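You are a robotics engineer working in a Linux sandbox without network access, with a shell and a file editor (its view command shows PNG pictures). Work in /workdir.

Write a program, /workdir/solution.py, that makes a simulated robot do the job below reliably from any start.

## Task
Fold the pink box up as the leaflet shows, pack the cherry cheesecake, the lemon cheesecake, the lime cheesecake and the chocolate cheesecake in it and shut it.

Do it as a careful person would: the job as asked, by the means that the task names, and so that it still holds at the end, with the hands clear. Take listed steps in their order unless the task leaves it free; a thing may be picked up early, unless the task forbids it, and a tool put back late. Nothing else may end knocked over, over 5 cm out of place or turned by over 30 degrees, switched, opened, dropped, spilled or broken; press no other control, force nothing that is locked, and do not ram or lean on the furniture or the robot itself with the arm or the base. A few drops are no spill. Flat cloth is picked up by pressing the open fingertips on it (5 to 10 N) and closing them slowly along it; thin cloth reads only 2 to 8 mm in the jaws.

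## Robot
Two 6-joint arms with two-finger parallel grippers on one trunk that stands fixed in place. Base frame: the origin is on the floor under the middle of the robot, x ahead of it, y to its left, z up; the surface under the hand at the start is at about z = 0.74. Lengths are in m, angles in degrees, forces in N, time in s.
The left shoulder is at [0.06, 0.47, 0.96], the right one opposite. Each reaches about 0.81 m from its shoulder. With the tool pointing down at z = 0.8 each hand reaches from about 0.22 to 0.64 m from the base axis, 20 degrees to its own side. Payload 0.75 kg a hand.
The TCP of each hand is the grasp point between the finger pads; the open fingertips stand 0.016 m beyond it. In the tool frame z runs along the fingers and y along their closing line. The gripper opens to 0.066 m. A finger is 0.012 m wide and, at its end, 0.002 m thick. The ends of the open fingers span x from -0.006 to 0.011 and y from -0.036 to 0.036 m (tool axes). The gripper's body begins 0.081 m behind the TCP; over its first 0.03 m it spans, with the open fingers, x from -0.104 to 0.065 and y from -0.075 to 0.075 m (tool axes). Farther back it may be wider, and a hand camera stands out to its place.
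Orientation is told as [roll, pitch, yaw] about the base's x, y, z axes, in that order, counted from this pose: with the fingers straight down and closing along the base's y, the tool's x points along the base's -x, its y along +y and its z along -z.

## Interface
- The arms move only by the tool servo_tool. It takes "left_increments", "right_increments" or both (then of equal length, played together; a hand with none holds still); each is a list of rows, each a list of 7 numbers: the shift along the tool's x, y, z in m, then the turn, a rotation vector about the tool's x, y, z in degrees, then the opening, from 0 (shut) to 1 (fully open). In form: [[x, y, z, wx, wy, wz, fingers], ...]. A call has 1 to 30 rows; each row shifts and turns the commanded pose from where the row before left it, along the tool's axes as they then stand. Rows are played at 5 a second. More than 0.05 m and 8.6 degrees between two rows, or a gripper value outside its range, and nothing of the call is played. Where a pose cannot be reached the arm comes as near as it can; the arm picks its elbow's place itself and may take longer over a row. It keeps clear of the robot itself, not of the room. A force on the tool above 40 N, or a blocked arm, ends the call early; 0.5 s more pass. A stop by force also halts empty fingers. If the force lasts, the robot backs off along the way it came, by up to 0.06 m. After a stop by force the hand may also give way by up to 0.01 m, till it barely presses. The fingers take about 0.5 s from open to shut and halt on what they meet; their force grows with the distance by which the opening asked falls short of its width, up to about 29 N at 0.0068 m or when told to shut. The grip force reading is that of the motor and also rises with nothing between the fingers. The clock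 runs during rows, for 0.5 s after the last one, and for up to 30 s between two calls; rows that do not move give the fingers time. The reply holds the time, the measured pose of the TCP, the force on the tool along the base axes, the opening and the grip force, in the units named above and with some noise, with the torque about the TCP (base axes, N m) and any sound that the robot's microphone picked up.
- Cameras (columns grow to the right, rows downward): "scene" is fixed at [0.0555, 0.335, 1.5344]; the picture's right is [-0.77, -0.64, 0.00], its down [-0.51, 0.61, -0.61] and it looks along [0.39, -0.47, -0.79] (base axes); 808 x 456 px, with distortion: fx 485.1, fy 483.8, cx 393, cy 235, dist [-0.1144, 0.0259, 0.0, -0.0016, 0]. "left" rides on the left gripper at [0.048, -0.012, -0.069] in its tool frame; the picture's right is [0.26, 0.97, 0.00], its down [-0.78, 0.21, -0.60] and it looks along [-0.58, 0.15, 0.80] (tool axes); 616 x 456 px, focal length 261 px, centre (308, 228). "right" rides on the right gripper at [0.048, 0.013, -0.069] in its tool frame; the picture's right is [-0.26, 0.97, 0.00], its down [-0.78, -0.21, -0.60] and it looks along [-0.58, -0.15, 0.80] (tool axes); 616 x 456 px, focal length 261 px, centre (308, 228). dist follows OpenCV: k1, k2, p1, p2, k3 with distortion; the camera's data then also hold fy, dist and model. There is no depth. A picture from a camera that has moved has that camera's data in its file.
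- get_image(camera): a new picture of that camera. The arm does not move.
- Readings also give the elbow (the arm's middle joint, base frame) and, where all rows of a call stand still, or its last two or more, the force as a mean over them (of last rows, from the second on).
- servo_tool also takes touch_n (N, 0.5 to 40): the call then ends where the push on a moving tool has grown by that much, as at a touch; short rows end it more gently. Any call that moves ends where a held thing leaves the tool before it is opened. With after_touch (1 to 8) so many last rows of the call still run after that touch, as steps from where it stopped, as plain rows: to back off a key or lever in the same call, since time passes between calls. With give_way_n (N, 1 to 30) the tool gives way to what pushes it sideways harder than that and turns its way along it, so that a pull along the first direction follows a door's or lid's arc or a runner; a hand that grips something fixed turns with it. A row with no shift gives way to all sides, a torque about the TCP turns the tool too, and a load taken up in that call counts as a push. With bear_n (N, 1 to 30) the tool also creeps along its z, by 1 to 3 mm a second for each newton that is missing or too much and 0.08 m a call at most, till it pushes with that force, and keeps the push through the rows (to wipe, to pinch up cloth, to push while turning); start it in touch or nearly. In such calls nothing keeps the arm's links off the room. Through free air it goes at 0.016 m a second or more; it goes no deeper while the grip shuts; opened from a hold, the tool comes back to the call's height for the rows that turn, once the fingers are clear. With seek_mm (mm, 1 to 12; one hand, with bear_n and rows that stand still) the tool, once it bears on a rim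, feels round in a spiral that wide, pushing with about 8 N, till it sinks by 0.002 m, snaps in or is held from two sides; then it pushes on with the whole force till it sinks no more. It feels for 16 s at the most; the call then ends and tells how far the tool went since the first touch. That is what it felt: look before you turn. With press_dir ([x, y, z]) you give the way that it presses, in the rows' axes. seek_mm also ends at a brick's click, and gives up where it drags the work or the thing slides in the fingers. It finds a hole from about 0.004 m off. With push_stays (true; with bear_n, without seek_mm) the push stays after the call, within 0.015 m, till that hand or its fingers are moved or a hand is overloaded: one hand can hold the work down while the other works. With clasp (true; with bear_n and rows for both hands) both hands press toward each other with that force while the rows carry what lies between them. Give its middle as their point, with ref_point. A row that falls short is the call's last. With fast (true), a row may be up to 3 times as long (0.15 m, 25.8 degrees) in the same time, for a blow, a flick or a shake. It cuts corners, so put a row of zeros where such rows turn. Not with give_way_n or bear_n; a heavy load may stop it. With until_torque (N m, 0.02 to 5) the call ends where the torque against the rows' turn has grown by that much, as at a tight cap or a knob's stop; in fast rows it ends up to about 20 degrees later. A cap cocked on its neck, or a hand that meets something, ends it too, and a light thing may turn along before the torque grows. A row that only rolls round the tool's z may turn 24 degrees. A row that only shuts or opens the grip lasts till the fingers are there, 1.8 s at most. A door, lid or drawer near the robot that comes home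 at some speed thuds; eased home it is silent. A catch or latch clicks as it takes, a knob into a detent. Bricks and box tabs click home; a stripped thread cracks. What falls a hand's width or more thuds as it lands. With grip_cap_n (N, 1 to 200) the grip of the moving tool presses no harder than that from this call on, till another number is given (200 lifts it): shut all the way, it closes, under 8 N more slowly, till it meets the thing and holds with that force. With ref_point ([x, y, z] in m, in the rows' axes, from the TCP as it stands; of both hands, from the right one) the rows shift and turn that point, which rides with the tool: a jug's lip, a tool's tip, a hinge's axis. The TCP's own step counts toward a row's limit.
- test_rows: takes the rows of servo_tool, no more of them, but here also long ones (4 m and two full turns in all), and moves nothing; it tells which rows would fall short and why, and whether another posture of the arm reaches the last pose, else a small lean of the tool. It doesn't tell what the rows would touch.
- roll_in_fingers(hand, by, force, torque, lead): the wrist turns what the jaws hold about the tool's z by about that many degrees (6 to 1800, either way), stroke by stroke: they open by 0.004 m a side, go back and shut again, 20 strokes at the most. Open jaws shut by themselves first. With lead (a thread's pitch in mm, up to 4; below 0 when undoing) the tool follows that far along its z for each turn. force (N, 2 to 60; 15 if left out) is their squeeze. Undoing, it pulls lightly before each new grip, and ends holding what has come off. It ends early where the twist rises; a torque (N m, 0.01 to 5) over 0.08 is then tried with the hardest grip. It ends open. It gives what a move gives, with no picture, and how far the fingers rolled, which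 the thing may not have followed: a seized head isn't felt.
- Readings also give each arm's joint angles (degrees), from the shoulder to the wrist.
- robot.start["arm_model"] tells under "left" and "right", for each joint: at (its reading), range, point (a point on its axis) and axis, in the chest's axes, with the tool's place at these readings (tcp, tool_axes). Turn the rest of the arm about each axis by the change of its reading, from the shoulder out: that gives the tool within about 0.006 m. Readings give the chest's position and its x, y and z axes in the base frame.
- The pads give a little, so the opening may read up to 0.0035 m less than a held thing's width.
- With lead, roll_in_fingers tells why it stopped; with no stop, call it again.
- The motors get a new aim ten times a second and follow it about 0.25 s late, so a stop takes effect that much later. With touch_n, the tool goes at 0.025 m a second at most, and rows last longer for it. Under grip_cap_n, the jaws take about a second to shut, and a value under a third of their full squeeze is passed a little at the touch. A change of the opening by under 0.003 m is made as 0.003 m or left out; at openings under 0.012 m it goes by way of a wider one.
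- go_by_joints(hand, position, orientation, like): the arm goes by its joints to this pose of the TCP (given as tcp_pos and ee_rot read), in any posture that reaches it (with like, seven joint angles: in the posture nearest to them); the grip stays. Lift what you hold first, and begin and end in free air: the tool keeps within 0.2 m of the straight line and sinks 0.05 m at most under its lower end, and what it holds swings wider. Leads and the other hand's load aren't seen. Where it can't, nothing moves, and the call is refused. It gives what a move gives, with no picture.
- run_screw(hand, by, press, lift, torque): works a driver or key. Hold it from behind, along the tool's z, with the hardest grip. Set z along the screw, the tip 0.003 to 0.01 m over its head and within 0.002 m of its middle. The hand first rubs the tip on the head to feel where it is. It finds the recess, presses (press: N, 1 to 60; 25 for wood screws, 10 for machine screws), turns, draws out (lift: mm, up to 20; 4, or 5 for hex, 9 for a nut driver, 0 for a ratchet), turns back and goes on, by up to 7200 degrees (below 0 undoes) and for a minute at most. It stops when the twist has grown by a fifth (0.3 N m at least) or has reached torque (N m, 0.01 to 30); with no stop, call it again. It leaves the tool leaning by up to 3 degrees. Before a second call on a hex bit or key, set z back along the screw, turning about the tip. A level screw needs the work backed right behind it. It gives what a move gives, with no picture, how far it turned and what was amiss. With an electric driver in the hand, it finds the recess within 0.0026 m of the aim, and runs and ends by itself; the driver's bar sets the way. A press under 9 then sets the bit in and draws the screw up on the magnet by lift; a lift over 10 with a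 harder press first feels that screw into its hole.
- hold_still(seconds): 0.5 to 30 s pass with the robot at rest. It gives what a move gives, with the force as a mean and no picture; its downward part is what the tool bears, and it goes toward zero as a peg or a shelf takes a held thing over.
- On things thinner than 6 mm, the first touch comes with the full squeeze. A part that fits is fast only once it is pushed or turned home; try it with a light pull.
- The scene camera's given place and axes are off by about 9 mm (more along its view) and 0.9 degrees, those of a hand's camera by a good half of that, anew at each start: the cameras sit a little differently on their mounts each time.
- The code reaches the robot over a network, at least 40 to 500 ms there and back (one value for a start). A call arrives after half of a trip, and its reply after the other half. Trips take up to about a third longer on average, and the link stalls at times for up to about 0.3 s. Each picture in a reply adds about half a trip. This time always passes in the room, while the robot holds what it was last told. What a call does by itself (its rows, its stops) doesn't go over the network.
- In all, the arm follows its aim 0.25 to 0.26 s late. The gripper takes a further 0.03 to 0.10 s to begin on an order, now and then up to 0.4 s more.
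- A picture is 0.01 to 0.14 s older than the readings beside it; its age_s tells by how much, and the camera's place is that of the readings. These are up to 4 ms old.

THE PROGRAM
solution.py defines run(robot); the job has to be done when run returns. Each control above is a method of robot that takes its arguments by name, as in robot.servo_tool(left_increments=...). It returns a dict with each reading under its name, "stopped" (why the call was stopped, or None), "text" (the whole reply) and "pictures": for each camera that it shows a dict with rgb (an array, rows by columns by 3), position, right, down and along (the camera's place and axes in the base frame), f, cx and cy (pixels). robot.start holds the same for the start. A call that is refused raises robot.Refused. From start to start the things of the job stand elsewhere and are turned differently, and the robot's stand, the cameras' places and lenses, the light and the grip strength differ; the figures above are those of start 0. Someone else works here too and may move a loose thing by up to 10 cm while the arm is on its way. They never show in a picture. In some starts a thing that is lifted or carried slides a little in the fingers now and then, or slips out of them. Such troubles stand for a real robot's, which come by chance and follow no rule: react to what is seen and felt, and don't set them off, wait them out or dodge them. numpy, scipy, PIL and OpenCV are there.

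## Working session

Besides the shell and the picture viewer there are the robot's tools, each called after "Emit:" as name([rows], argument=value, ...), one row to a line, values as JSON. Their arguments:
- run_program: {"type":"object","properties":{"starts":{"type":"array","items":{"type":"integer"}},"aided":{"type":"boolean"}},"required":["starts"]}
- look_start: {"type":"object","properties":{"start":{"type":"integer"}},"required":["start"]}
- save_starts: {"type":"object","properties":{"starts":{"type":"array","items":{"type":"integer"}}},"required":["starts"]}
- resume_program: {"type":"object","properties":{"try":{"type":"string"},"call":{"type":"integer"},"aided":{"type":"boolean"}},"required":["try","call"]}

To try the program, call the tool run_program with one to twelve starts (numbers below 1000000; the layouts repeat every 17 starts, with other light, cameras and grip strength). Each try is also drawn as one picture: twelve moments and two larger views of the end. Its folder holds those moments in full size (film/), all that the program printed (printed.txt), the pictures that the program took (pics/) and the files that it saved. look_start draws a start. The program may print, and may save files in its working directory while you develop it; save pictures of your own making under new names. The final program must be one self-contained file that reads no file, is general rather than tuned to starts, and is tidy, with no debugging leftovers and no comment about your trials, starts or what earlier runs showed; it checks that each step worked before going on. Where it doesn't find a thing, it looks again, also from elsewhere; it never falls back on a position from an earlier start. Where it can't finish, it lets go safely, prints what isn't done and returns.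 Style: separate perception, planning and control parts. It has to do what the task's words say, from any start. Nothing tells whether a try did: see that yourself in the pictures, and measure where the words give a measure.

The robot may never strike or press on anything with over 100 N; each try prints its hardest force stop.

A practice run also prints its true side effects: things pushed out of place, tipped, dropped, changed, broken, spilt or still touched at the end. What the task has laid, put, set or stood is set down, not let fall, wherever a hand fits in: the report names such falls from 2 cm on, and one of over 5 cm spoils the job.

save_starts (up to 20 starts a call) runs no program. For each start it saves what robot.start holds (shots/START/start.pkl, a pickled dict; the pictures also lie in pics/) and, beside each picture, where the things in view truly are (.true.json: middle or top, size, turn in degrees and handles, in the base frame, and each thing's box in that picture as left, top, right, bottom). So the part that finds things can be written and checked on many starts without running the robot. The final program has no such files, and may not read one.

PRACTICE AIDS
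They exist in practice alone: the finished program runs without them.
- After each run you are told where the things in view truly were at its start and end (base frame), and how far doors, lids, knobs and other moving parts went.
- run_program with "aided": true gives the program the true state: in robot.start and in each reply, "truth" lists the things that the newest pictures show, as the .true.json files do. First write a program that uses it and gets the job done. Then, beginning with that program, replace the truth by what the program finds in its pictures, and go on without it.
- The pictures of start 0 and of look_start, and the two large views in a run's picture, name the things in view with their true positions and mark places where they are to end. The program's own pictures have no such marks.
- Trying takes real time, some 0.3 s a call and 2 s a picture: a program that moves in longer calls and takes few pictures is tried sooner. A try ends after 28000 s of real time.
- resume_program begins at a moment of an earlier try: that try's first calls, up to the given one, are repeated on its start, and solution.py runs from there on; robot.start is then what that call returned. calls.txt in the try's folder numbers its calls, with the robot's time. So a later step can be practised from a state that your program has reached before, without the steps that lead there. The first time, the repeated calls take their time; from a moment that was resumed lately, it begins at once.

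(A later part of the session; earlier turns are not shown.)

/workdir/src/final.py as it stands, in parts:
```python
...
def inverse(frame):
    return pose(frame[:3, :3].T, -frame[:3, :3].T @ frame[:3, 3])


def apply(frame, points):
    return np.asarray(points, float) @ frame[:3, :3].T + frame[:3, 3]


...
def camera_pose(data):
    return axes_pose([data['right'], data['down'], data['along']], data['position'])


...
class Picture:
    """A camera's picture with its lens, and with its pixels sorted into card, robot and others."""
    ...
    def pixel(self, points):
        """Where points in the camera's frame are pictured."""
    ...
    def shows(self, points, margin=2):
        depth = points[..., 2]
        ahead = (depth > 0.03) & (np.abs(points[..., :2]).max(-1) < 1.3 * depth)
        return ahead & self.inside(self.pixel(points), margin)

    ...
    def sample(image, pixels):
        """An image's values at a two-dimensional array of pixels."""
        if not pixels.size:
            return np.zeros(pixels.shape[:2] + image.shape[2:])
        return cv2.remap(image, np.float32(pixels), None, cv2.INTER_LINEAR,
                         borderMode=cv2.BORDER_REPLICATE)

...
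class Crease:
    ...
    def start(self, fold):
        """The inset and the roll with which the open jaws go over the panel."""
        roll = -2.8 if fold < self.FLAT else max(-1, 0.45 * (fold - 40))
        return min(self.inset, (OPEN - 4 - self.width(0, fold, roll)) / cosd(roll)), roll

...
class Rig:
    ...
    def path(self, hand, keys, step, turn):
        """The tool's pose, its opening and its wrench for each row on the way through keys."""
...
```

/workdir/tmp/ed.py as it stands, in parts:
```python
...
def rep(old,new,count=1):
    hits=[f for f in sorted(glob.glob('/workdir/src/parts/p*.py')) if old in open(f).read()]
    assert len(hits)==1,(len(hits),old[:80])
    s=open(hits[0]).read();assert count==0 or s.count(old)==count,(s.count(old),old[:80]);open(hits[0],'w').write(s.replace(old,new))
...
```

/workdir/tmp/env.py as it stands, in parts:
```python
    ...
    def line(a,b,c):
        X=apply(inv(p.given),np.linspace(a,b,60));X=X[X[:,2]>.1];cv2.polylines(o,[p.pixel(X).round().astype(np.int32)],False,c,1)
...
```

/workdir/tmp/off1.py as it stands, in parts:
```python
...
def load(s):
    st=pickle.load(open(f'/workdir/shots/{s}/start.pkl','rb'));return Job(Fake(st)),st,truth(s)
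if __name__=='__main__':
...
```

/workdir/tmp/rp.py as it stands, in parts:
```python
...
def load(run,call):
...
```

```bash
cd /workdir; cat src/parts/p1_models.py; cat src/devlog.py; cat l.sh
```

```text
"""Fold the pink box up, pack the four cheesecakes in it and shut it.

The file has five parts: models, perception, planning, control and the job itself.

The box frame has its origin under the middle of the box's base. Its x axis points to the right
side, its y axis to the back wall and the lid, its z axis up. Poses and the world's state are in
metres and radians. Dimensions and planned moves are written in millimetres and degrees.
"""
import functools
import itertools
from collections import namedtuple
from dataclasses import dataclass, replace

import cv2
import numpy as np
from scipy.spatial import ConvexHull
from scipy.spatial.transform import Rotation


class Setback(Exception):
    """A step did not go as planned; the hands have to let go and the scene be looked at anew."""


class Unreachable(Setback):
    """An arm cannot take a pose."""


class Slipped(Setback):
    """What the fingers held has left them."""


# ==================================================================================================
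# Models: rigid motions, the arms, the hands and the card blank
# ==================================================================================================

MM = 0.001
UP = np.array([0.0, 0.0, 1.0])
HANDS = ('left', 'right')
TABLE = 0.74
FINGERS_DOWN = np.diag([-1.0, 1.0, -1.0])
TIP = np.array([2.5, 0, 16]) * MM            # between the fingertips, in the tool frame
OPEN = 66                                    # widest opening of the jaws
BLADE = 1.75                                 # thickness of a fingertip
CARD = 3                                     # thickness of the card
CAKE_RADIUS, CAKE_HEIGHT, CREAM_RADIUS = 24, 23.5, 22.8
BOARD_SIZE = (320, 100, 10)
FLAVOURS = ('cherry', 'lemon', 'lime', 'chocolate')


def sind(degrees):
    return np.sin(np.radians(degrees))


def cosd(degrees):
    return np.cos(np.radians(degrees))


def norm(vectors):
    return np.linalg.norm(vectors, axis=-1)


def unit(vectors):
    vectors = np.asarray(vectors, float)
    return vectors / (norm(vectors)[..., None] + 1e-12)


def dot(a, b):
    return np.sum(a * b, axis=-1)


def rot(vector):
    return cv2.Rodrigues(np.array(vector, float))[0]


def rotvec(matrix):
    return Rotation.from_matrix(matrix).as_rotvec()


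def pose(rotation=None, position=(0, 0, 0)):
    result = np.eye(4)
    if rotation is not None:
        result[:3, :3] = rotation
    result[:3, 3] = position
    return result


def hinged(point, turn):
    """The motion that turns by a rotation vector about a point."""
    rotation = rot(turn)
    return pose(rotation, point - rotation @ point)


def on_table(place):
    """The pose of a thing that lies on the table at (x, y, yaw)."""
    return pose(rot(UP * place[2]), (place[0], place[1], TABLE))


def inverse(frame):
    return pose(frame[:3, :3].T, -frame[:3, :3].T @ frame[:3, 3])


def apply(frame, points):
    return np.asarray(points, float) @ frame[:3, :3].T + frame[:3, 3]


def axes_pose(axes, position):
    """The pose with these three axes, made exactly orthogonal."""
    u, _, v = np.linalg.svd(np.array(axes, float).T)
    return pose(u @ v, position)


def cuboid(xs, ys, zs):
    return np.array(list(itertools.product(xs, ys, zs)), float) * MM


def cuboid_gap(points, low, high):
    """Signed distance of points from an upright cuboid."""
    beyond = np.maximum(np.asarray(low) - points, points - np.asarray(high))
    return norm(np.maximum(beyond, 0)) + np.minimum(beyond.max(-1), 0)


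class Kinematics:
    """Forward and inverse kinematics of an arm's six joints, in the base frame."""

    JOINTS = [0, 1, 3, 4, 5, 6]              # the third of the seven readings is fixed

    def __init__(self, start, hand):
        model = start['arm_model'][hand]
        chest = axes_pose(np.round(start['chest axes'], 2), np.round(start['chest position'], 3))
        self.home = np.radians(model['at'])[self.JOINTS]
        self.low, self.high = np.radians(model['range'])[self.JOINTS].T
        self.points = apply(chest, np.array(model['point'])[self.JOINTS])
        self.axes = unit(np.array(model['axis'])[self.JOINTS]) @ chest[:3, :3].T
        self.tool = chest @ axes_pose(model['tool_axes'], model['tcp'])
        self.shoulder, self.wrist = self.points[1], apply(inverse(self.tool), self.points[4])

    def links(self, joints):
        """The tool's pose, and each joint's axis and a point on it."""
        frame, axes, points = np.eye(4), [], []
        for axis, point, turn in zip(self.axes, self.points, joints - self.home):
            axes.append(frame[:3, :3] @ axis)
            points.append(frame[:3, :3] @ point + frame[:3, 3])
            frame = frame @ hinged(point, axis * turn)
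        return frame @ self.tool, np.array(axes), np.array(points)

    def forward(self, joints):
        return self.links(joints)[0]

    def jacobian(self, joints):
        """The tool's pose and its change with the joints."""
        tool, axes, points = self.links(joints)
        return tool, np.vstack([np.cross(axes, tool[:3, 3] - points).T, axes.T])

    def stretch(self, tool):
        """The vector from the shoulder to the wrist for a tool pose."""
        return apply(tool, self.wrist) - self.shoulder

    def solve(self, target, joints):
        """The joints nearest to the given ones for a tool pose, and the error that is left."""
        for _ in range(40):
            tool, jacobian = self.jacobian(joints)
            error = np.r_[target[:3, 3] - tool[:3, 3], rotvec(target[:3, :3] @ tool[:3, :3].T)]
            if np.abs(error).max() < 1e-6:
                break
            step = np.linalg.solve(jacobian.T @ jacobian + 1e-6 * np.eye(6), jacobian.T @ error)
            step *= min(1, 0.3 / np.abs(step).max())
            joints = np.clip(joints + step, self.low, self.high)
        return joints, np.abs(error).max()


def hand_parts(hand, width):
    """Corners of the convex pieces of a gripper in its tool frame; the four finger pieces first."""
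    knuckle = cuboid((-24, 29), (5, 25), [-44])
    blade = np.vstack([cuboid((-2.4, 7.4), (0, BLADE), [16]), knuckle])
    heel = np.vstack([knuckle, cuboid((-20, 25), (5, 34), [-80])])
    fingers = [(piece + [0, width / 2, 0]) * [1, side, 1]
               for piece in (blade, heel) for side in (1, -1)]
    lens = 13 if hand == 'right' else -13
    return fingers + [cuboid((-24, 28), (-75, 75), (-81, -118)),
                      cuboid((40, 65), (lens - 11, lens + 11), (-66, -88)),
                      cuboid((-108, -55), (-23, 23), (-95, -150)),
                      cuboid((-36, 26), (-26, 26), (-118, -215))]


@functools.lru_cache(maxsize=None)
def hand_shape(hand, millimetres):
    """Points along a gripper's edges, and the face planes of each of its pieces."""
    points, faces = [], []
    for corners in hand_parts(hand, millimetres * MM):
        hull = ConvexHull(corners)
        faces.append(np.unique(hull.equations.round(6), axis=0))
        edges = {pair for face in hull.simplices for pair in itertools.combinations(sorted(face), 2)}
        for a, b in edges:
            count = int(norm(corners[a] - corners[b]) / 0.014) + 2
            points.append(np.linspace(corners[a], corners[b], count))
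    return np.unique(np.vstack(points).round(5), axis=0), faces


def hand_gap(points, hand, tool, width):
    """Distance of points from a gripper."""
    local = apply(inverse(tool), points)
    faces = hand_shape(hand, round(width / MM))[1]
    return np.min([(local @ planes[:, :3].T + planes[:, 3]).max(1) for planes in faces], axis=0)


Panel = namedtuple('Panel', 'parent hinge axis pieces')
Piece = namedtuple('Piece', 'panel normals limits corners')


def blank_panels():
    """The flat blank: each panel's parent, its hinge and its convex pieces."""
    def both_halves(half):
        return half + [(-x, y) for x, y in half[::-1]]

    def band(*half):
        return [both_halves(list(half))]

    tabs = [[(s * 29, -182.5), (s * 30, -185.7), (s * 60, -185.7), (s * 61, -182.5)]
            for s in (1, -1)]
    panels = {
        'base': Panel(None, (0, 0), (0, 0), band((81.5, -79), (81.5, 79))),
        'front': Panel('base', (0, -79), (-1, 0), band((83, -128.3), (83, -79))),
        'top': Panel('front', (0, -128.3), (-1, 0), band((79.5, -134.8), (79.5, -128.3))),
        'inner': Panel('top', (0, -134.8), (-1, 0), band((76.5, -182.5), (79.5, -134.8)) + tabs),
        'back': Panel('base', (0, 79), (1, 0), band((81.5, 79), (81.5, 128.3))),
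        'lid': Panel('back', (0, 128.3), (1, 0), band((77.1, 128.3), (77.1, 276.2))),
        'flap': Panel('lid', (0, 276.2), (1, 0), band((72, 276.2), (60.5, 317))),
    }
    wall = [(81.5, -75.75), (130.7, -75.75), (130.7, 75.75), (81.5, 75.75)]
    front_ear = [(85, -75.75), (85, -135.5), (119, -135.5), (129, -116), (129, -75.75)]
    back_ear = [(85, 75.75), (129, 75.75), (129, 114), (119, 133), (85, 133)]
    wing = [(77.1, 135.5), (85, 137), (92, 142), (103, 154), (117.5, 181), (117.5, 254),
            (77.1, 269.5)]
    for s, end in ((1, '_r'), (-1, '_l')):
        side = 'side' + end
        panels[side] = Panel('base', (s * 81.5, 0), (0, -s), [np.multiply(wall, (s, 1))])
        panels['front_ear' + end] = Panel(side, (0, -75.75), (-1, 0),
                                          [np.multiply(front_ear, (s, 1))])
        panels['back_ear' + end] = Panel(side, (0, 75.75), (1, 0), [np.multiply(back_ear, (s, 1))])
        panels['wing' + end] = Panel('lid', (s * 77.1, 0), (0, -s), [np.multiply(wing, (s, 1))])
    return panels


class Blank:
    """The card as rigid panels on hinges. Its folds are a vector of angles, one for each panel."""

    SLOTS = [[(s * 26.5, -75), (s * 63, -75), (s * 63, -70), (s * 26.5, -70)] for s in (1, -1)]

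    def __init__(self):
        self.panels = blank_panels()
        self.index = {name: i for i, name in enumerate(self.panels)}
        self.count = len(self.panels)
        self.carried_by = np.zeros((self.count, self.count))
        self.pieces, rim = [], []
        for i, panel in enumerate(self.panels.values()):
            if panel.parent:
                self.carried_by[i] = self.carried_by[self.index[panel.parent]]
                self.carried_by[i, i] = 1
            for polygon in panel.pieces:
                corners, outward, rows = self.border(i, polygon, hole=False)
                limits = np.r_[dot(outward[:, :2], corners), CARD * MM, 0]
                self.pieces.append(Piece(i, np.vstack([outward, UP, -UP]), limits, corners))
                rim += rows
        for slot in self.SLOTS:
            rim += self.border(0, slot, hole=True)[2]
        self.rim = [np.array(column) for column in zip(*rim)]
        beside = self.rim[1] * [1, 1, 0] + self.rim[3] * 0.2 * MM + UP * CARD / 2 * MM
        self.is_cut = self.gap(self.frames(self.folds()), beside) > 0

    @staticmethod
    def border(panel, polygon, hole):
        """A polygon's corners, its edges' normals, and samples along the edges of both faces."""
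        corners = np.array(polygon, float) * MM
        following = np.roll(corners, -1, axis=0)
        if np.sum(corners[:, 0] * following[:, 1] - corners[:, 1] * following[:, 0]) < 0:
            corners = corners[::-1]
        edges = np.pad(np.roll(corners, -1, axis=0) - corners, ((0, 0), (0, 1)))
        outward = np.cross(unit(edges), UP)
        rows = []
        for corner, edge, out in zip(corners, edges, outward):
            count = max(1, int(norm(edge) / 0.004))
            for part, (height, face) in itertools.product(range(count), ((0, -1), (CARD * MM, 1))):
                point = np.r_[corner, height] + edge * (part + 0.5) / count
                rows.append((panel, point, unit(edge), -out if hole else out, face, hole))
        return corners, outward, rows

    def folds(self, start=None, **degrees):
        """A vector of folds: flat, or as given, with the named ones changed."""
        folds = np.zeros(self.count) if start is None else start.copy()
        for name, angle in degrees.items():
            folds[self.index[name]] = np.radians(angle)
        return folds

    def frames(self, folds):
        """The motion of each panel from where it lies flat, in the box frame."""
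        frames = [np.eye(4)]
        for panel, fold in list(zip(self.panels.values(), folds))[1:]:
            turn = hinged(np.r_[panel.hinge, CARD / 2] * MM, np.r_[panel.axis, 0] * fold)
            frames.append(frames[self.index[panel.parent]] @ turn)
        return np.array(frames)

    def hinges(self, frames):
        """A point on each hinge, and its axis."""
        points = [apply(frame, np.r_[panel.hinge, CARD / 2] * MM)
                  for frame, panel in zip(frames, self.panels.values())]
        axes = [frame[:3, :2] @ panel.axis for frame, panel in zip(frames, self.panels.values())]
        return np.array(points), np.array(axes)

    def frame(self, name, start=None, **degrees):
        return self.frames(self.folds(start, **degrees))[self.index[name]]

    def rim_points(self, frames):
        panel, point = self.rim[:2]
        return np.einsum('nij,nj->ni', frames[panel, :3, :3], point) + frames[panel, :3, 3]

    def cast(self, frames, eye, rays):
        """How many ray lengths from the eye each ray first meets card (inf for never)."""
        depth = np.full(len(rays), np.inf)
        for piece in self.pieces:
            normals = piece.normals @ frames[piece.panel, :3, :3].T
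            slope = rays @ normals.T
            slope[np.abs(slope) < 1e-12] = 1e-12
            crossing = (piece.limits - normals @ (eye - frames[piece.panel, :3, 3])) / slope
            enters = np.where(slope < 0, crossing, 0).max(1)
            leaves = np.where(slope > 0, crossing, np.inf).min(1)
            depth = np.where((enters < leaves) & (enters < depth), enters, depth)
        return depth

    def gap(self, frames, points):
        """Distance of points in the box frame from the card."""
        return np.min([(apply(inverse(frames[piece.panel]), points) @ piece.normals.T
                        - piece.limits).max(1) for piece in self.pieces], axis=0)


BLANK = Blank()


def rest_angle(folded, held=0):
    """The angle to which a crease springs back after it was folded so far for so many seconds."""
    return max(0, (0.60 + 0.06 * min(1, held / 30) ** 0.6) * (folded - 12))
"""development wrapper: logs beside the final program, which itself ignores the truth"""
import os
os.environ['OMP_NUM_THREADS']='1'
import sys,pickle,glob,time,traceback,copy
import final as F
from final import *
cv2.setNumThreads(1)
try:
    import threadpoolctl;threadpoolctl.threadpool_limits(1)
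except Exception:pass
SHORT={'right side':'side_r','left side':'side_l','right back ear':'back_ear_r','left back ear':'back_ear_l','right front ear':'front_ear_r','left front ear':'front_ear_l','back wall':'back','front wall':'front','inner wall':'inner','wall top':'top','lid':'lid','lid flap':'flap','right lid wing':'wing_r','left lid wing':'wing_l'}
AB=dict(side_r='sR',side_l='sL',back_ear_r='bR',back_ear_l='bL',front_ear_r='fR',front_ear_l='fL',wing_r='wR',wing_l='wL',front='F',top='T',inner='I',back='B',lid='L',flap='P')
G=dict(t=0,calls=0,truth=[],known={},f=None)
def log(*a):
    if G['f']:print('%4.0f c%d'%(G['t'],G['calls']),*a,file=G['f'],flush=True)
def brief(o):return ' '.join(f'{AB[n]}{o[n]:.0f}' for n in AB if n in o and abs(o[n])>2.5)
def true_folds(tr):return {SHORT[t['name'][9:]]:t['now'] for t in tr if t['name'][9:] in SHORT}
def where(depth=2):
    st=[f for f in traceback.extract_stack() if f.filename.endswith('final.py')]
    st=[f for f in st if f.name not in('run','persist','move','follow','adopt','call','check','look')]
    return '.'.join(f.name for f in st[-3:])
def ints(v):return '['+' '.join('%.0f'%x for x in v)+']'
def compare(w):
    tr=G['truth'];tf=true_folds(tr);e={n:w.angle(n) for n in AB};b=[t for t in tr if t['name']=='pink box']
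    s='E'+ints(w.place*[1e3,1e3,57.3])+' '+brief(e)
    if b:s+=' | T'+ints([b[0]['centre'][0]*1e3,b[0]['centre'][1]*1e3,b[0]['yaw']%360])+(' tilt%d'%b[0]['tilt'] if b[0]['tilt'] else '')
    bad={n:v for n,v in tf.items() if abs(v-e[n])>3.5}
    return s+(' OFF '+' '.join(f'{AB[n]}{v:.0f}' for n,v in bad.items()) if bad else '')
def overlay(w,p,state=None,z=1):
    state=w.state if state is None else state
    o=np.clip(p.colour[...,::-1]*1.15,0,255).astype(np.uint8);o=cv2.resize(o,None,fx=z,fy=z)
    L=outline(p,inverse(on_table(state[w.PLACE]))@w.camera(p,state)[0],BLANK.frames(state[w.FOLDS:]))
    for uv,ou in zip(L.pixel,L.outer):cv2.circle(o,tuple(((uv+.5)*z-.5).round().astype(int).tolist()),1,(0,255,0) if ou else (255,255,0),-1)
    return o
def wrap(cls,name):
    def deco(fn):
        old=getattr(cls,name);setattr(cls,name,lambda s,*a,**k:fn(old,s,*a,**k))
    return deco
def install():
    @wrap(Rig,'call')
    def _(old,s,control,**k):
        try:r=old(s,control,**k)
        except Setback as e:log('REFUSED',e);raise
        G['calls']+=1;G['t']=r.get('t',G['t']);G['last']=r;G['lastm']=r if control!='get_image' else G.get('lastm')
        if r.get('truth') and control=='get_image':G['truth']=r['truth']
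        extra=[l for l in r['text'].split('\n') if l and not l.startswith(('left_','right_','chest','t:','left joints','right joints','truth','stops so far','taken'))]
        if extra:log('  !',where(),' / '.join(extra)[:260])
        return r
    @wrap(Rig,'look')
    def _(old,s,camera):
        p=old(s,camera);p.call=G['calls'];d=dict(G['last']['pictures'][camera]);d['rgb']=cv2.imencode('.png',np.asarray(d['rgb'],np.uint8))[1];p.data=d;return p
    @wrap(Rig,'move')
    def _(old,s,*a,**k):
        try:old(s,*a,**k)
        finally:
            B=s.world.box;r=G.get('lastm') or {}
            for h in HANDS:
                if h in k and r.get(h+'_force'):log('    m',where(),h[0],'tip',ints(apply(inverse(B),apply(s.world.tool(h),TIP))*1e3),'err',ints(s.error(h)@B[:3,:3]*1e3),'F',ints(np.array(r.get(h+'_mean force',r[h+'_force']))@B[:3,:3]),'w%.1f sq%.0f'%(s.gap(h),r[h+'_grip_force']))
    @wrap(World,'adopt')
    def _(old,s,fit):
        G['fit']=fit;return old(s,fit)
    def looked(old,s,pics,*a,**k):
        ps=pics if isinstance(pics,list) else [pics];before=copy.deepcopy(s);t0=time.process_time()
        ok=old(s,pics,*a,**k);f=G['fit'];n=ps[0].call
        pickle.dump((before,[(p.camera,p.call,p.joints,p.data) for p in ps],a,k,G['truth']),open(f'w{n:04d}.pkl','wb'))
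        o=overlay(s,ps[0],f.state);cv2.putText(o,f'{n} {where()[-30:]} {"" if ok else "BAD"}',(5,20),0,.6,(255,255,255),2);cv2.imwrite(f'v{n:04d}.jpg',o)
        log('  see',where(),ps[0].camera[0],'ok' if ok else 'BAD',f'{f.matched}/{f.edges} s{f.stray:.3f} c{f.cover:.0f} {time.process_time()-t0:.1f}s',compare(s));return ok
    for n in('follow','align','find_blank'):wrap(World,n)(looked)
    @wrap(World,'fit_mount')
    def _(old,s,p):
        ok=old(s,p);log('  mount',p.camera,ok,ints(s.state[s.MOUNT[p.camera]]*1e3));return ok
    @wrap(Planner,'station')
    def _(old,s,names,places,*a):
        t0=time.process_time();r=old(s,names,places,*a)
        if len(places)>1:log('  station',names,None if r[0] is None else ints(r[0]*[1e3,1e3,57.3]),'%.0f'%(r[1]*1e3),'%.1fs'%(time.process_time()-t0))
        return r
    def cakes():return ' '.join(t['name'][:3]+ints(np.array(t['centre'])*1e3)+('tilt%d'%t['tilt'] if t['tilt']>3 else '') for t in G['truth'] if t['name'].endswith('cheesecake'))
    @wrap(Job,'see_cake')
    def _(old,s,fl,*a):
        r=old(s,fl,*a);log('  cake',fl,None if r is None else ints(r*1e3),'| T',cakes());return r
    @wrap(Job,'search_cakes')
    def _(old,s,*a):
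        try:old(s,*a)
        finally:log('  cakes',' '.join(k[:3]+ints(v*1e3) for k,v in s.world.cakes.items()),'board',None if s.world.board is None else ints(s.world.board*[1e3,1e3,57.3]),'| T',cakes())
    def save(s,tag):
        r=s.rig.robot;s.rig.robot=None
        try:pickle.dump((s,G['step'],G['calls'],G['t']),open(f'job_c{G["calls"]:04d}_t{G["t"]:.1f}_{tag}.pkl','wb'))
        finally:s.rig.robot=r
    @wrap(Job,'persist')
    def _(old,s,title,action):
        G['step']=G['titles'].index(title);log('STEP',title,time.strftime('%X'),'cpu %.0f'%time.process_time());save(s,'step')
        if G.get('until') and title.startswith(G['until']):raise SystemExit
        def act():
            try:action()
            except Setback as e:log('SETBACK',title,':',e,'@',' '.join(f'{f.name}:{f.lineno}' for f in traceback.extract_tb(e.__traceback__) if f.filename.endswith('final.py'))[-150:]);G['setbacks']=G.get('setbacks',0)+1;raise
        return old(s,title,act)
    @wrap(Job,'recover')
    def _(old,s):
        save(s,'recover')
        if G.get('setbacks',0)>G.get('patience',99):raise SystemExit
        try:old(s)
        except Setback as e:log('SETBACK in recover:',e,'@',' '.join(f'{f.name}:{f.lineno}' for f in traceback.extract_tb(e.__traceback__) if f.filename.endswith('final.py'))[-150:]);G['setbacks']=G.get('setbacks',0)+1;raise
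def main(robot,until=None,patience=99,prepare=None):
    G['f']=open('out.txt','w');G['until']=until;G['patience']=patience;install();F.print=lambda *a:log('PRINT',*a)
    st=robot.start;first=0;rec=False
    try:
        if st['t']>0:
            for f in sorted(glob.glob(f'/workdir/runs/*/job_*_t{st["t"]:.1f}_*.pkl'))[::-1]:
                job,first,G['calls'],G['t']=pickle.load(open(f,'rb'));rec='recover' in f
                if all(norm(job.rig.arms[h].reading[:3,3]-st[h+'_tcp_pos'])<0.0015 for h in HANDS):break
            else:raise RuntimeError('no pickle')
            log('resumed',f);job.rig.robot=robot
        else:job=Job(robot)
        steps=job.steps();G['titles']=[t for t,_ in steps];G['step']=first
        Job.steps=(lambda old:lambda s:old(s)[first:])(Job.steps)
        if prepare:prepare(job)
        if rec:job.recover()
        job.run()
    except SystemExit:log('EXIT')
    except Exception:log('CRASH',traceback.format_exc())
    log('END',time.strftime('%X'),'cpu %.0f'%time.process_time())
#!/bin/bash
# l.sh RUN [start] : summary of all starts of a run, or the log of one
cd /workdir/runs
if [ -z "$2" ]; then for d in $(ls -d $1_* | sort -V); do echo "== $d: $(grep STEP $d/out.txt | tail -1 | cut -c1-60) // $(tail -1 $d/out.txt | cut -c1-40)"; grep -E "SETBACK|CRASH|Error|REFUSED|Not done" $d/out.txt | cut -c1-${W:-190}; done
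else grep -E "${3:-.}" $1_start$2/out.txt | awk -v a=${A:-0} -v b=${B:-99999} '{c=substr($2,2)+0; if($2!~/^c[0-9]/||(c>=a&&c<=b))print}' | cut -c1-${W:-190}; fi
```

```bash
cd /workdir; A=222 B=262 W=170 ./l.sh 049 12; echo; A=208 B=240 W=170 ./l.sh 049 5
```

```text
 515 c222     m raise_front.approach l tip [-0 -167 19] err [-0 -0 -1] F [2 -4 2] w55.9 sq0
 520 c223     m raise_front l tip [-3 -64 52] err [-3 -3 -3] F [3 -11 -1] w56.8 sq2
 524 c224     m raise_front l tip [-0 -187 90] err [-0 -1 0] F [-4 5 -2] w55.9 sq0
 528 c225     m inspect.go_to_view.travel l tip [-0 -134 179] err [-0 1 -1] F [4 -7 -1] w66.0 sq0
 528 c226   see raise_front.inspect l ok 177/198 s0.007 c1557 0.7s E[367 -193 183] sR84 sL83 bR88 bL87 fR88 fL88 F39 I27 | T[365 -190 183]
 528 c226 STEP roll the inner wall over the ears 06:35:34 cpu 31
 533 c227     m roll_front.travel l tip [-1 -196 69] err [-1 -1 -1] F [-3 3 -3] w49.9 sq0
 533 c228   see roll_front.glance l ok 77/82 s0.000 c1441 0.2s E[367 -193 183] sR84 sL83 bR89 bL87 fR88 fL88 F39 I28 | T[365 -190 183]
 535 c229     m roll_front.approach l tip [0 -163 54] err [0 -0 -0] F [2 -5 2] w49.9 sq0
 542 c230     m roll_front l tip [1 -66 47] err [1 1 2] F [2 -4 5] w56.4 sq1
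 544 c231     m roll_front l tip [-1 -121 70] err [-1 -2 -0] F [-3 5 -2] w55.9 sq0
 548 c232     m roll_front l tip [-1 -79 41] err [-1 -2 0] F [1 -4 5] w53.4 sq1
 551 c233     m roll_front l tip [-1 -71 25] err [-1 -2 2] F [5 -13 12] w23.2 sq5
 554 c234     m roll_front.release r tip [-0 5 88] err [0 1 -1] F [1 1 -3] w49.9 sq0
 554 c234   station ['lock'] [363 -117 183] 16 0.1s
 558 c235     m roll_front.draw_in l tip [-0 -149 26] err [-0 0 4] F [0 -1 -2] w16.3 sq7
 560 c236     m roll_front.lock l tip [-2 -75 25] err [-2 1 5] F [3 -8 4] w12.9 sq22
 561 c237     m roll_front.lock l tip [-2 -73 25] err [-2 2 5] F [3 -8 4] w13.1 sq11
 568 c238     m roll_front.lock.travel r tip [-55 -22 102] err [0 1 -2] F [-2 -1 1] w0.0 sq18
 570 c239     m roll_front.lock.approach r tip [-60 -85 75] err [-5 4 8] F [6 14 12] w0.0 sq18
 572 c240     m roll_front.lock.approach r tip [-59 -86 70] err [-4 3 2] F [3 10 8] w0.0 sq18
 574 c241     m roll_front.lock.approach r tip [-58 -87 66] err [-3 3 -1] F [4 9 8] w0.0 sq18
 576 c242     m roll_front.lock.approach r tip [-58 -87 66] err [-3 2 -1] F [-1 9 5] w0.0 sq18
 579 c243     m roll_front.lock r tip [-54 -90 59] err [1 -2 5] F [2 1 29] w0.0 sq18
 582 c244   ! roll_front.lock heard: click, click
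 582 c244     m roll_front.lock l tip [-3 -78 18] err [-3 -2 -2] F [-0 -4 0] w9.7 sq4
 585 c245     m roll_front.lock r tip [-53 -12 111] err [2 -0 -3] F [-5 -2 -2] w0.0 sq17
 588 c246     m roll_front.lock l tip [2 -74 83] err [2 2 3] F [0 0 -2] w27.8 sq0
 596 c248     m roll_front.travel r tip [-1 300 262] err [-1 -0 2] F [0 -1 -3] w66.0 sq0
 600 c249     m inspect.go_to_view.travel l tip [0 -136 181] err [0 -1 1] F [-3 5 -0] w66.0 sq0
 600 c250   see roll_front.inspect l ok 212/214 s0.000 c1534 0.4s E[362 -119 183] sR90 sL91 bR90 bL90 fR90 fL90 F90 T77 I102 | T[361 -116 183]
 600 c250 STEP raise the back wall 06:37:58 cpu 34
 602 c251     m inspect.go_to_view.travel r tip [-1 302 259] err [-1 2 -1] F [3 -1 -2] w66.0 sq0
 602 c252   see raise_back.inspect r ok 149/152 s0.000 c1875 0.1s E[361 -120 183] sR90 sL91 bR90 bL90 fR90 fL90 F90 T77 I102 | T[361 -116 183]
 604 c253     m inspect.go_to_view.travel l tip [1 -135 181] err [1 -0 1] F [-0 0 -1] w66.0 sq0
 604 c254   see raise_back.grip_front.inspect l ok 215/218 s0.000 c1578 0.2s E[361 -120 183] sR90 sL91 bR90 bL90 fR90 fL90 F91 T77 I102 | T[361 -116 183]
 608 c255     m raise_back.grip_front.travel l tip [1 -75 77] err [1 1 0] F [4 -8 0] w35.9 sq0
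 608 c256   see raise_back.grip_front.glance l ok 31/36 s0.000 c4281 0.1s E[361 -120 183] sR90 sL91 bR90 bL89 fR90 fL90 F91 T77 I102 | T[361 -116 183]
 610 c257     m raise_back.grip_front.approach l tip [2 -77 18] err [2 -1 -4] F [1 -2 1] w35.9 sq0
 611 c258     m raise_back.grip_front.approach l tip [2 -76 20] err [2 -0 -2] F [-3 6 -3] w35.9 sq0
 612 c259     m raise_back.grip_front.approach l tip [0 -74 24] err [0 2 2] F [-0 -1 -2] w35.9 sq0
 613 c260     m raise_back.grip_front.approach l tip [1 -76 23] err [1 -1 1] F [-0 -1 -2] w35.9 sq0
 615 c261     m raise_back.grip_front.set_jaws l tip [1 -76 23] err [1 -0 1] F [-3 7 0] w8.7 sq24
 618 c262     m raise_back.travel r tip [1 344 111] err [1 -1 1] F [-1 0 2] w0.0 sq18

 478 c208     m raise_front.approach l tip [0 -165 22] err [0 2 2] F [1 -5 2] w56.0 sq0
 479 c209     m raise_front.approach l tip [-0 -165 21] err [-0 2 0] F [-1 2 1] w56.0 sq0
 485 c210     m raise_front l tip [-1 -64 51] err [-1 -2 -4] F [1 -12 -1] w56.5 sq2
 488 c211     m raise_front l tip [-1 -186 87] err [-1 0 -3] F [-1 4 -1] w56.0 sq0
 492 c212     m inspect.go_to_view.travel l tip [1 -136 180] err [1 -1 0] F [2 -8 -1] w66.1 sq0
 492 c213   see raise_front.inspect l ok 198/227 s0.013 c1847 0.7s E[321 -236 191] sR82 sL81 bR90 bL90 fR89 fL87 F40 I27 | T[320 -233 191]
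 492 c213 STEP roll the inner wall over the ears 06:34:28 cpu 32
 498 c214     m roll_front.travel l tip [1 -197 65] err [1 -2 -5] F [-2 4 -3] w50.0 sq0
 498 c215   see roll_front.glance l ok 79/85 s0.000 c1431 0.2s E[320 -236 191] sR82 sL81 bR90 bL90 fR89 fL87 F40 I28 | T[320 -233 191]
 500 c216     m roll_front.approach l tip [-1 -162 55] err [-1 0 1] F [1 -4 2] w50.0 sq0
 506 c217     m roll_front l tip [1 -66 47] err [1 1 2] F [1 -4 5] w56.3 sq1
 509 c218     m roll_front l tip [-1 -119 70] err [-1 1 -0] F [-1 5 -3] w56.0 sq0
 512 c219     m roll_front l tip [1 -77 42] err [1 -0 1] F [1 -4 6] w53.3 sq2
 515 c220     m roll_front l tip [0 -71 26] err [0 -2 3] F [3 -19 14] w24.1 sq6
 518 c221     m roll_front.release r tip [-0 8 89] err [-1 1 -1] F [-1 -0 -3] w50.0 sq0
 518 c221   station ['lock'] [300 -130 191] 14 0.1s
 522 c222     m roll_front.draw_in l tip [-1 -180 25] err [-1 1 3] F [-0 3 -1] w14.8 sq6
 524 c223     m roll_front.lock l tip [-2 -76 23] err [-2 0 3] F [1 -8 4] w8.3 sq22
 526 c224     m roll_front.lock l tip [-2 -75 23] err [-2 0 3] F [1 -7 3] w8.1 sq21
 534 c226     m roll_front.lock.travel r tip [-55 -21 103] err [0 1 -1] F [-1 0 2] w0.0 sq26
 536 c227     m roll_front.lock.approach r tip [-60 -84 73] err [-5 5 6] F [6 14 14] w0.0 sq26
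 537 c228     m roll_front.lock.approach r tip [-61 -85 73] err [-6 5 6] F [6 19 17] w0.0 sq26
 538 c229     m roll_front.lock.approach r tip [-61 -85 72] err [-6 5 5] F [8 21 19] w0.0 sq26
 539 c230     m roll_front.lock.approach r tip [-61 -85 71] err [-6 5 3] F [3 20 18] w0.0 sq26
 543 c231     m roll_front.lock r tip [-55 -92 57] err [-0 -4 3] F [5 -1 30] w0.0 sq26
 545 c232     m roll_front.lock l tip [-4 -76 22] err [-4 -1 2] F [-1 -3 4] w8.3 sq21
 547 c233     m roll_front.lock l tip [-4 -76 22] err [-4 -0 2] F [-1 -3 4] w8.3 sq21
 550 c234     m roll_front.lock l tip [-4 -76 22] err [-4 -0 2] F [-1 -3 4] w8.3 sq21
 552 c235     m roll_front.lock l tip [-4 -76 22] err [-4 -0 2] F [-2 -3 4] w8.3 sq20
 554 c236     m roll_front.lock l tip [-4 -76 22] err [-4 0 2] F [-1 -2 4] w8.3 sq21
 556 c237     m roll_front.lock l tip [-4 -75 22] err [-4 0 2] F [-2 -2 4] w8.3 sq21
 560 c238     m roll_front.lock r tip [-55 -13 110] err [-0 -0 -4] F [-3 -2 -3] w0.0 sq26
 560 c238 SETBACK roll the inner wall over the ears : the tabs did not click @ roll_front:2189 lock:2226
 560 c238 PRINT roll the inner wall over the ears: the tabs did not click
 563 c239     m recover.let_go l tip [-0 -84 78] err [-0 -2 -2] F [0 1 -4] w24.8 sq2
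 565 c240     m recover.let_go r tip [-56 44 134] err [-1 1 -2] F [-5 -0 -4] w16.0 sq0
```

```bash
cd /workdir; ls runs | tail -30; ls runs/049_start12 | head -30; ls runs/049_start12/film; ls src; cat runs/049_start12/printed.txt | head
```

```text
031_start4
032_start4
033_start4
034_start4
035_start4
036_start4
037_start4
038_start4
039_start4
040_start4
041_start4
042_start4
043_start4
044_start4
045_start4
046_start4
047_start12
047_start14
047_start4
047_start5
048_start0
048_start12
048_start4
048_start5
049_start0
049_start10
049_start12
049_start15
049_start4
049_start5
calls.txt
film
film.png
job_c0000_t0.0_step.pkl
job_c0010_t19.3_step.pkl
job_c0070_t157.8_step.pkl
job_c0109_t248.9_step.pkl
job_c0164_t396.0_step.pkl
job_c0226_t527.6_step.pkl
job_c0250_t599.5_step.pkl
job_c0263_t619.1_recover.pkl
job_c0265_t624.0_recover.pkl
job_c0267_t628.8_recover.pkl
out.txt
pics
printed.txt
solution.py
v0004.jpg
v0006.jpg
v0007.jpg
v0009.jpg
v0012.jpg
v0019.jpg
v0021.jpg
v0030.jpg
v0032.jpg
v0043.jpg
v0045.jpg
v0056.jpg
v0058.jpg
00_0s.png
01_26s.png
02_50s.png
03_82s.png
04_107s.png
05_150s.png
06_196s.png
07_255s.png
08_325s.png
09_425s.png
10_533s.png
11_629s.png
__pycache__
base.py
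boxmodel.py
cakes.py
core.py
dev.py
devlog.py
exp1.py
final.py
job.py
parts
```

```bash
cd /workdir; A=261 B=275 W=260 ./l.sh 049 12; ls shots; ls shots/12 shots/12/pics; python3 - <<'E'
import cv2,numpy as np
ims=[cv2.resize(cv2.imread(f'/workdir/shots/{s}/pics/000_scene.png'),None,fx=.42,fy=.42,interpolation=cv2.INTER_AREA) for s in range(17)]
for i,m in enumerate(ims):cv2.putText(m,str(i),(5,20),0,.7,(0,255,255),2)
ims+= [np.zeros_like(ims[0])]*3
cv2.imwrite('/workdir/tmp/m1.png',np.vstack([np.hstack(ims[i*4:i*4+4]) for i in range(5)]))
E
```

```text
 615 c261     m raise_back.grip_front.set_jaws l tip [1 -76 23] err [1 -0 1] F [-3 7 0] w8.7 sq24
 618 c262     m raise_back.travel r tip [1 344 111] err [1 -1 1] F [-1 0 2] w0.0 sq18
 619 c263   ! raise_back the right forearm leant on something, up to 13 N / stopped in row 3 (right hand): the arm was blocked; the commanded pose is now the measured one
 619 c263     m raise_back r tip [2 344 81] err [0 0 0] F [1 0 -4] w0.0 sq18
 619 c263 SETBACK raise the back wall : stopped in row 3 (right hand): the arm was blocked; the commanded pose is now the measured one @ raise_back:2244 move:1726 check:1659
 619 c263 PRINT raise the back wall: stopped in row 3 (right hand): the arm was blocked; the commanded pose is now the measured one
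 622 c264     m recover.let_go l tip [1 -85 67] err [1 -3 -14] F [-1 1 -3] w24.6 sq0
 624 c265   ! recover.let_go the right forearm leant on something, up to 37 N / hardest press of base, trunk or arm so far: 36 N / stopped in row 8 (right hand): the arm was blocked (forearm on something outside); the commanded pose is now the measured one
 624 c265     m recover.let_go r tip [6 341 98] err [0 0 0] F [-2 1 0] w16.1 sq0
 624 c265 SETBACK in recover: stopped in row 8 (right hand): the arm was blocked (forearm on something outside); the commanded pose is now the measured one @ recover:1937 let_go:1932 move:1726 check:1659
 624 c265 PRINT raise the back wall: stopped in row 8 (right hand): the arm was blocked (forearm on something outside); the commanded pose is now the measured one
 627 c266   ! recover.let_go hardest press of base, trunk or arm so far: 36 N
 627 c266     m recover.let_go l tip [3 -93 108] err [3 -5 -34] F [-0 0 -3] w40.7 sq0
 629 c267   ! recover.let_go the right forearm leant on something, up to 38 N / hardest press of base, trunk or arm so far: 36 N / stopped in row 8 (right hand): the arm was blocked (forearm on something outside); the commanded pose is now the measured one
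 629 c267     m recover.let_go r tip [9 338 108] err [0 0 0] F [-1 -0 0] w32.0 sq0
 629 c267 SETBACK in recover: stopped in row 8 (right hand): the arm was blocked (forearm on something outside); the commanded pose is now the measured one @ recover:1937 let_go:1932 move:1726 check:1659
 629 c267 PRINT raise the back wall: stopped in row 8 (right hand): the arm was blocked (forearm on something outside); the commanded pose is now the measured one
 629 c267 EXIT
 629 c267 END 06:38:46 cpu 35
0
1
10
11
12
13
14
15
16
2
3
4
5
6
7
8
9
shots/12:
pics
start.pkl

shots/12/pics:
000_left.json
000_left.png
000_left.true.json
000_right.json
000_right.png
000_right.true.json
000_scene.json
000_scene.png
000_scene.true.json
```

View /workdir/tmp/m1.png

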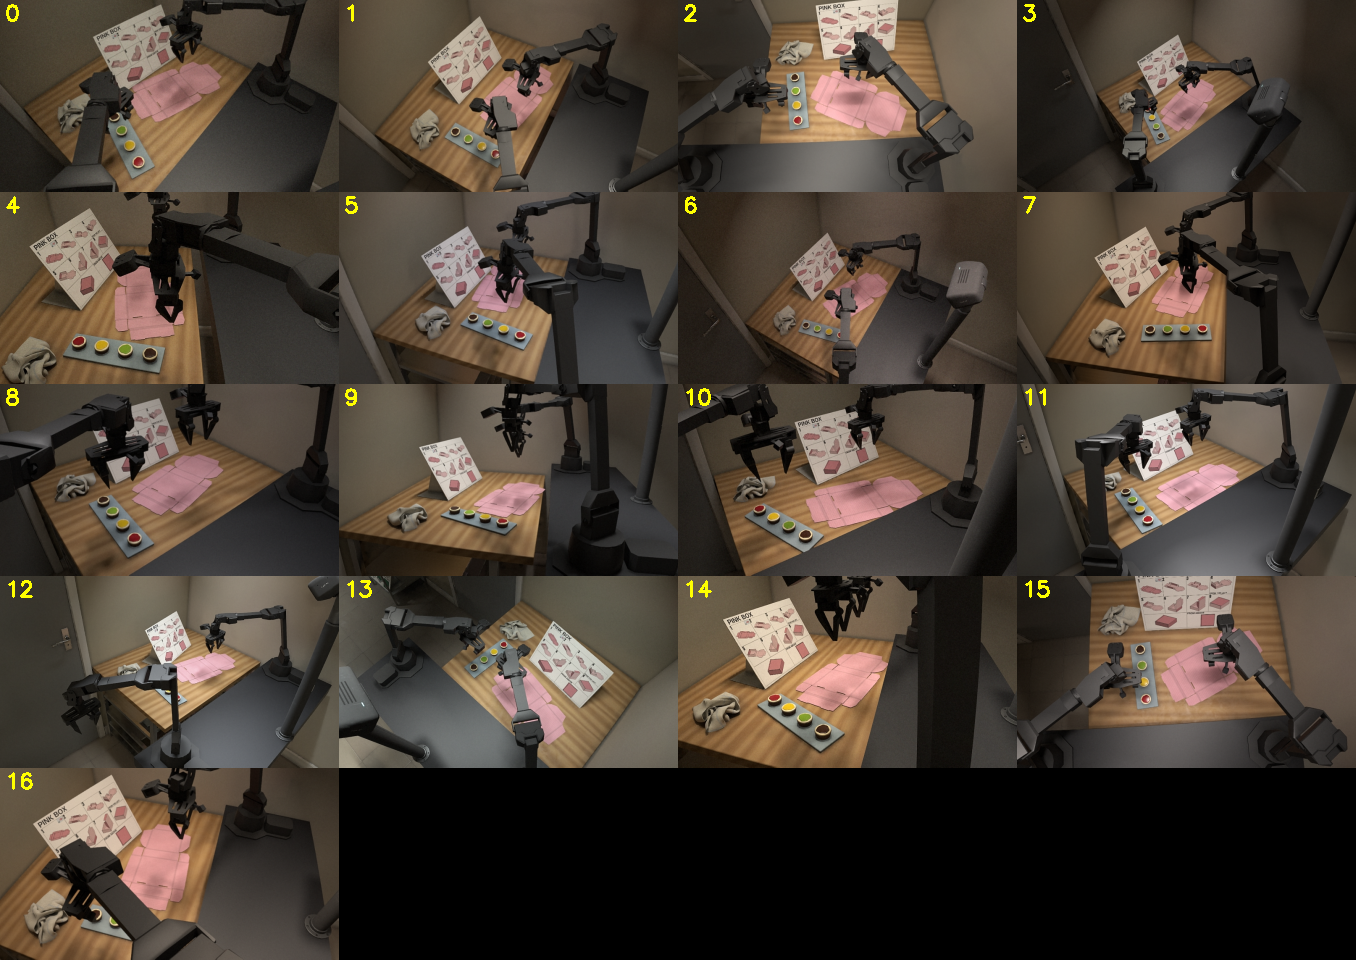

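```bash
cd /workdir; sed -n 1,110p src/parts/p2_perception.py
```

```text
# ==================================================================================================
# Perception: pictures, the box's outline, the state of the world, the cakes and their board
# ==================================================================================================

def camera_pose(data):
    return axes_pose([data['right'], data['down'], data['along']], data['position'])


def tool_pose(reply, hand):
    turn = Rotation.from_euler('xyz', reply[hand + '_ee_rot'], degrees=True).as_matrix()
    return pose(turn @ FINGERS_DOWN, reply[hand + '_tcp_pos'])


class Picture:
    """A camera's picture with its lens, and with its pixels sorted into card, robot and others."""

    SHRINK = 4                               # silhouettes are compared at this reduction

    def __init__(self, camera, data):
        rgb = np.asarray(data['rgb'], np.float32)
        self.camera, self.joints = camera, None
        self.height, self.width = rgb.shape[:2]
        self.focal = np.array([data['f'], data.get('fy', data['f'])])
        self.centre = np.array([data['cx'], data['cy']]) - 0.5
        self.distortion = None if data.get('dist') is None else np.array(data['dist'], float)
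        self.colour = cv2.GaussianBlur(rgb, (0, 0), 0.7)
        smooth = cv2.GaussianBlur(rgb, (0, 0), 1.0)
        self.pink = np.log(smooth + 4) @ np.float32([1, -2, 1])
        self.light = np.ascontiguousarray(smooth[..., 0])

        lit = self.light > 0.3 * np.percentile(self.light, 90)
        counts, bins = np.histogram(self.pink[lit], np.arange(0.2, 0.56, 0.02))
        typical = bins[np.argmax(counts)] + 0.01
        card = lit & (np.abs(self.pink - typical) < 0.06)
        self.card_pink = typical - 0.13
        self.dark = 0.25 * np.median(self.light[card]) if card.any() else 30
        self.robot = self.evidence = None

    def mask_robot(self, pieces):
        """Blank out the robot, given as convex pieces in the camera's frame."""
        mask = np.zeros((self.height, self.width), np.uint8)
        for corners in pieces:
            if corners[:, 2].min() > 0.012:
                pixels = np.clip(self.pixel(corners), -3000, 3000).astype(np.int32)
                cv2.fillConvexPoly(mask, cv2.convexHull(pixels), 1)
        self.robot = cv2.dilate(mask, np.ones((5, 5), np.uint8)).astype(np.float32)
        self.light[(self.robot > 0) & (self.pink < self.card_pink)] = 0
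        lit, pink = self.light > self.dark, self.pink > self.card_pink
        joined = cv2.morphologyEx(np.uint8(lit & pink), cv2.MORPH_CLOSE, np.ones((13, 13), np.uint8))
        other = (self.pink < self.card_pink - 0.05) & (joined == 0)      # not a white cut face
        votes = lit * (1.0 * pink - other)
        size = (self.width // self.SHRINK, self.height // self.SHRINK)
        self.evidence = cv2.resize(np.float32(votes), size, interpolation=cv2.INTER_AREA)

    def pixel(self, points):
        """Where points in the camera's frame are pictured."""
        flat = points[..., :2] / np.maximum(points[..., 2:], 1e-3)
        if self.distortion is not None:
            k1, k2, p1, p2, k3 = self.distortion
            x, y, r = flat[..., 0], flat[..., 1], np.minimum(dot(flat, flat), 2.0)
            skew = [2 * p1 * x * y + p2 * (r + 2 * x * x), p1 * (r + 2 * y * y) + 2 * p2 * x * y]
            flat = flat * (1 + k1 * r + k2 * r ** 2 + k3 * r ** 3)[..., None] + np.stack(skew, -1)
        return flat * self.focal + self.centre

    def inside(self, pixels, margin=2):
        corner = np.array([self.width, self.height]) - 1
        return np.all((pixels > margin) & (pixels < corner - margin), axis=-1)

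    def shows(self, points, margin=2):
        depth = points[..., 2]
        ahead = (depth > 0.03) & (np.abs(points[..., :2]).max(-1) < 1.3 * depth)
        return ahead & self.inside(self.pixel(points), margin)

    @staticmethod
    def sample(image, pixels):
        """An image's values at a two-dimensional array of pixels."""
        if not pixels.size:
            return np.zeros(pixels.shape[:2] + image.shape[2:])
        return cv2.remap(image, np.float32(pixels), None, cv2.INTER_LINEAR,
                         borderMode=cv2.BORDER_REPLICATE)

    def lit(self, pixels):
        return self.inside(pixels, 1) & (self.sample(self.light, pixels) > self.dark)

    def silhouette(self, frames):
        """The reduced mask of the card, whose panels' frames are given in the camera's."""
        mask = np.zeros(self.evidence.shape, np.uint8)
        for piece in BLANK.pieces:
            frame = frames[piece.panel]
            corners = piece.corners @ frame[:3, :2].T + frame[:3, 3] + frame[:3, 2] * CARD * MM / 2
            if corners[:, 2].max() > 0.03:
                eighths = np.clip((self.pixel(corners) + 0.5) / self.SHRINK * 8 - 4, -3e4, 3e4)
                cv2.fillConvexPoly(mask, eighths.astype(np.int32), 1, shift=3)
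        return mask


Outline = namedtuple('Outline', 'point across pixel normal gain panel outer')


def outline(picture, camera, frames):
    """The visible points of the card's edges, for a camera in the box frame.

    across is the way out of the pink in which a point has to move to cross its edge in the picture,
    gain the pixels that it crosses for a metre. An outer point has the table or a white cut face
    beside it, the others have card that lies farther off.
    """
    panel, _, along, outward, face, hole = BLANK.rim
    eye, axes, turns = camera[:3, 3], camera[:3, :3], frames[panel, :3, :3]
```

```bash
cd /workdir; cat > tmp/wall.py <<'E'
import sys,pickle;sys.path.insert(0,'/workdir/src')
from final import *
out=[]
for s in range(17):
    st=pickle.load(open(f'/workdir/shots/{s}/start.pkl','rb'));d=st['pictures']['scene'];p=Picture('scene',d);C=camera_pose(d)
    X,Y=np.meshgrid(np.arange(0.9,0.1,-0.003),np.arange(-0.3,-0.9,-0.003),indexing='ij')
    P=apply(inverse(C),np.stack([X,Y,X*0+.74],-1));im=p.sample(p.colour,p.pixel(P))*p.shows(P)[...,None]
    im=np.clip(im[...,::-1]*1.6,0,255).astype(np.uint8).copy()
    for y in(-.5,-.6,-.7):c=int((-.3-y)/.003);cv2.line(im,(c,0),(c,400),(0,255,0) if y==-.6 else (255,255,0),1)
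    for x in(.2,.4,.6,.8):r=int((.9-x)/.003);cv2.line(im,(0,r),(10,r),(0,255,0),1)
    cv2.putText(im,str(s),(15,20),0,.7,(0,255,255),2);out.append(im)
out.append(out[0]*0)
cv2.imwrite('/workdir/tmp/m1.png',np.vstack([np.hstack(out[i*6:i*6+6]) for i in range(3)]))
E
python3 tmp/wall.py
```

```text
(no output)
```

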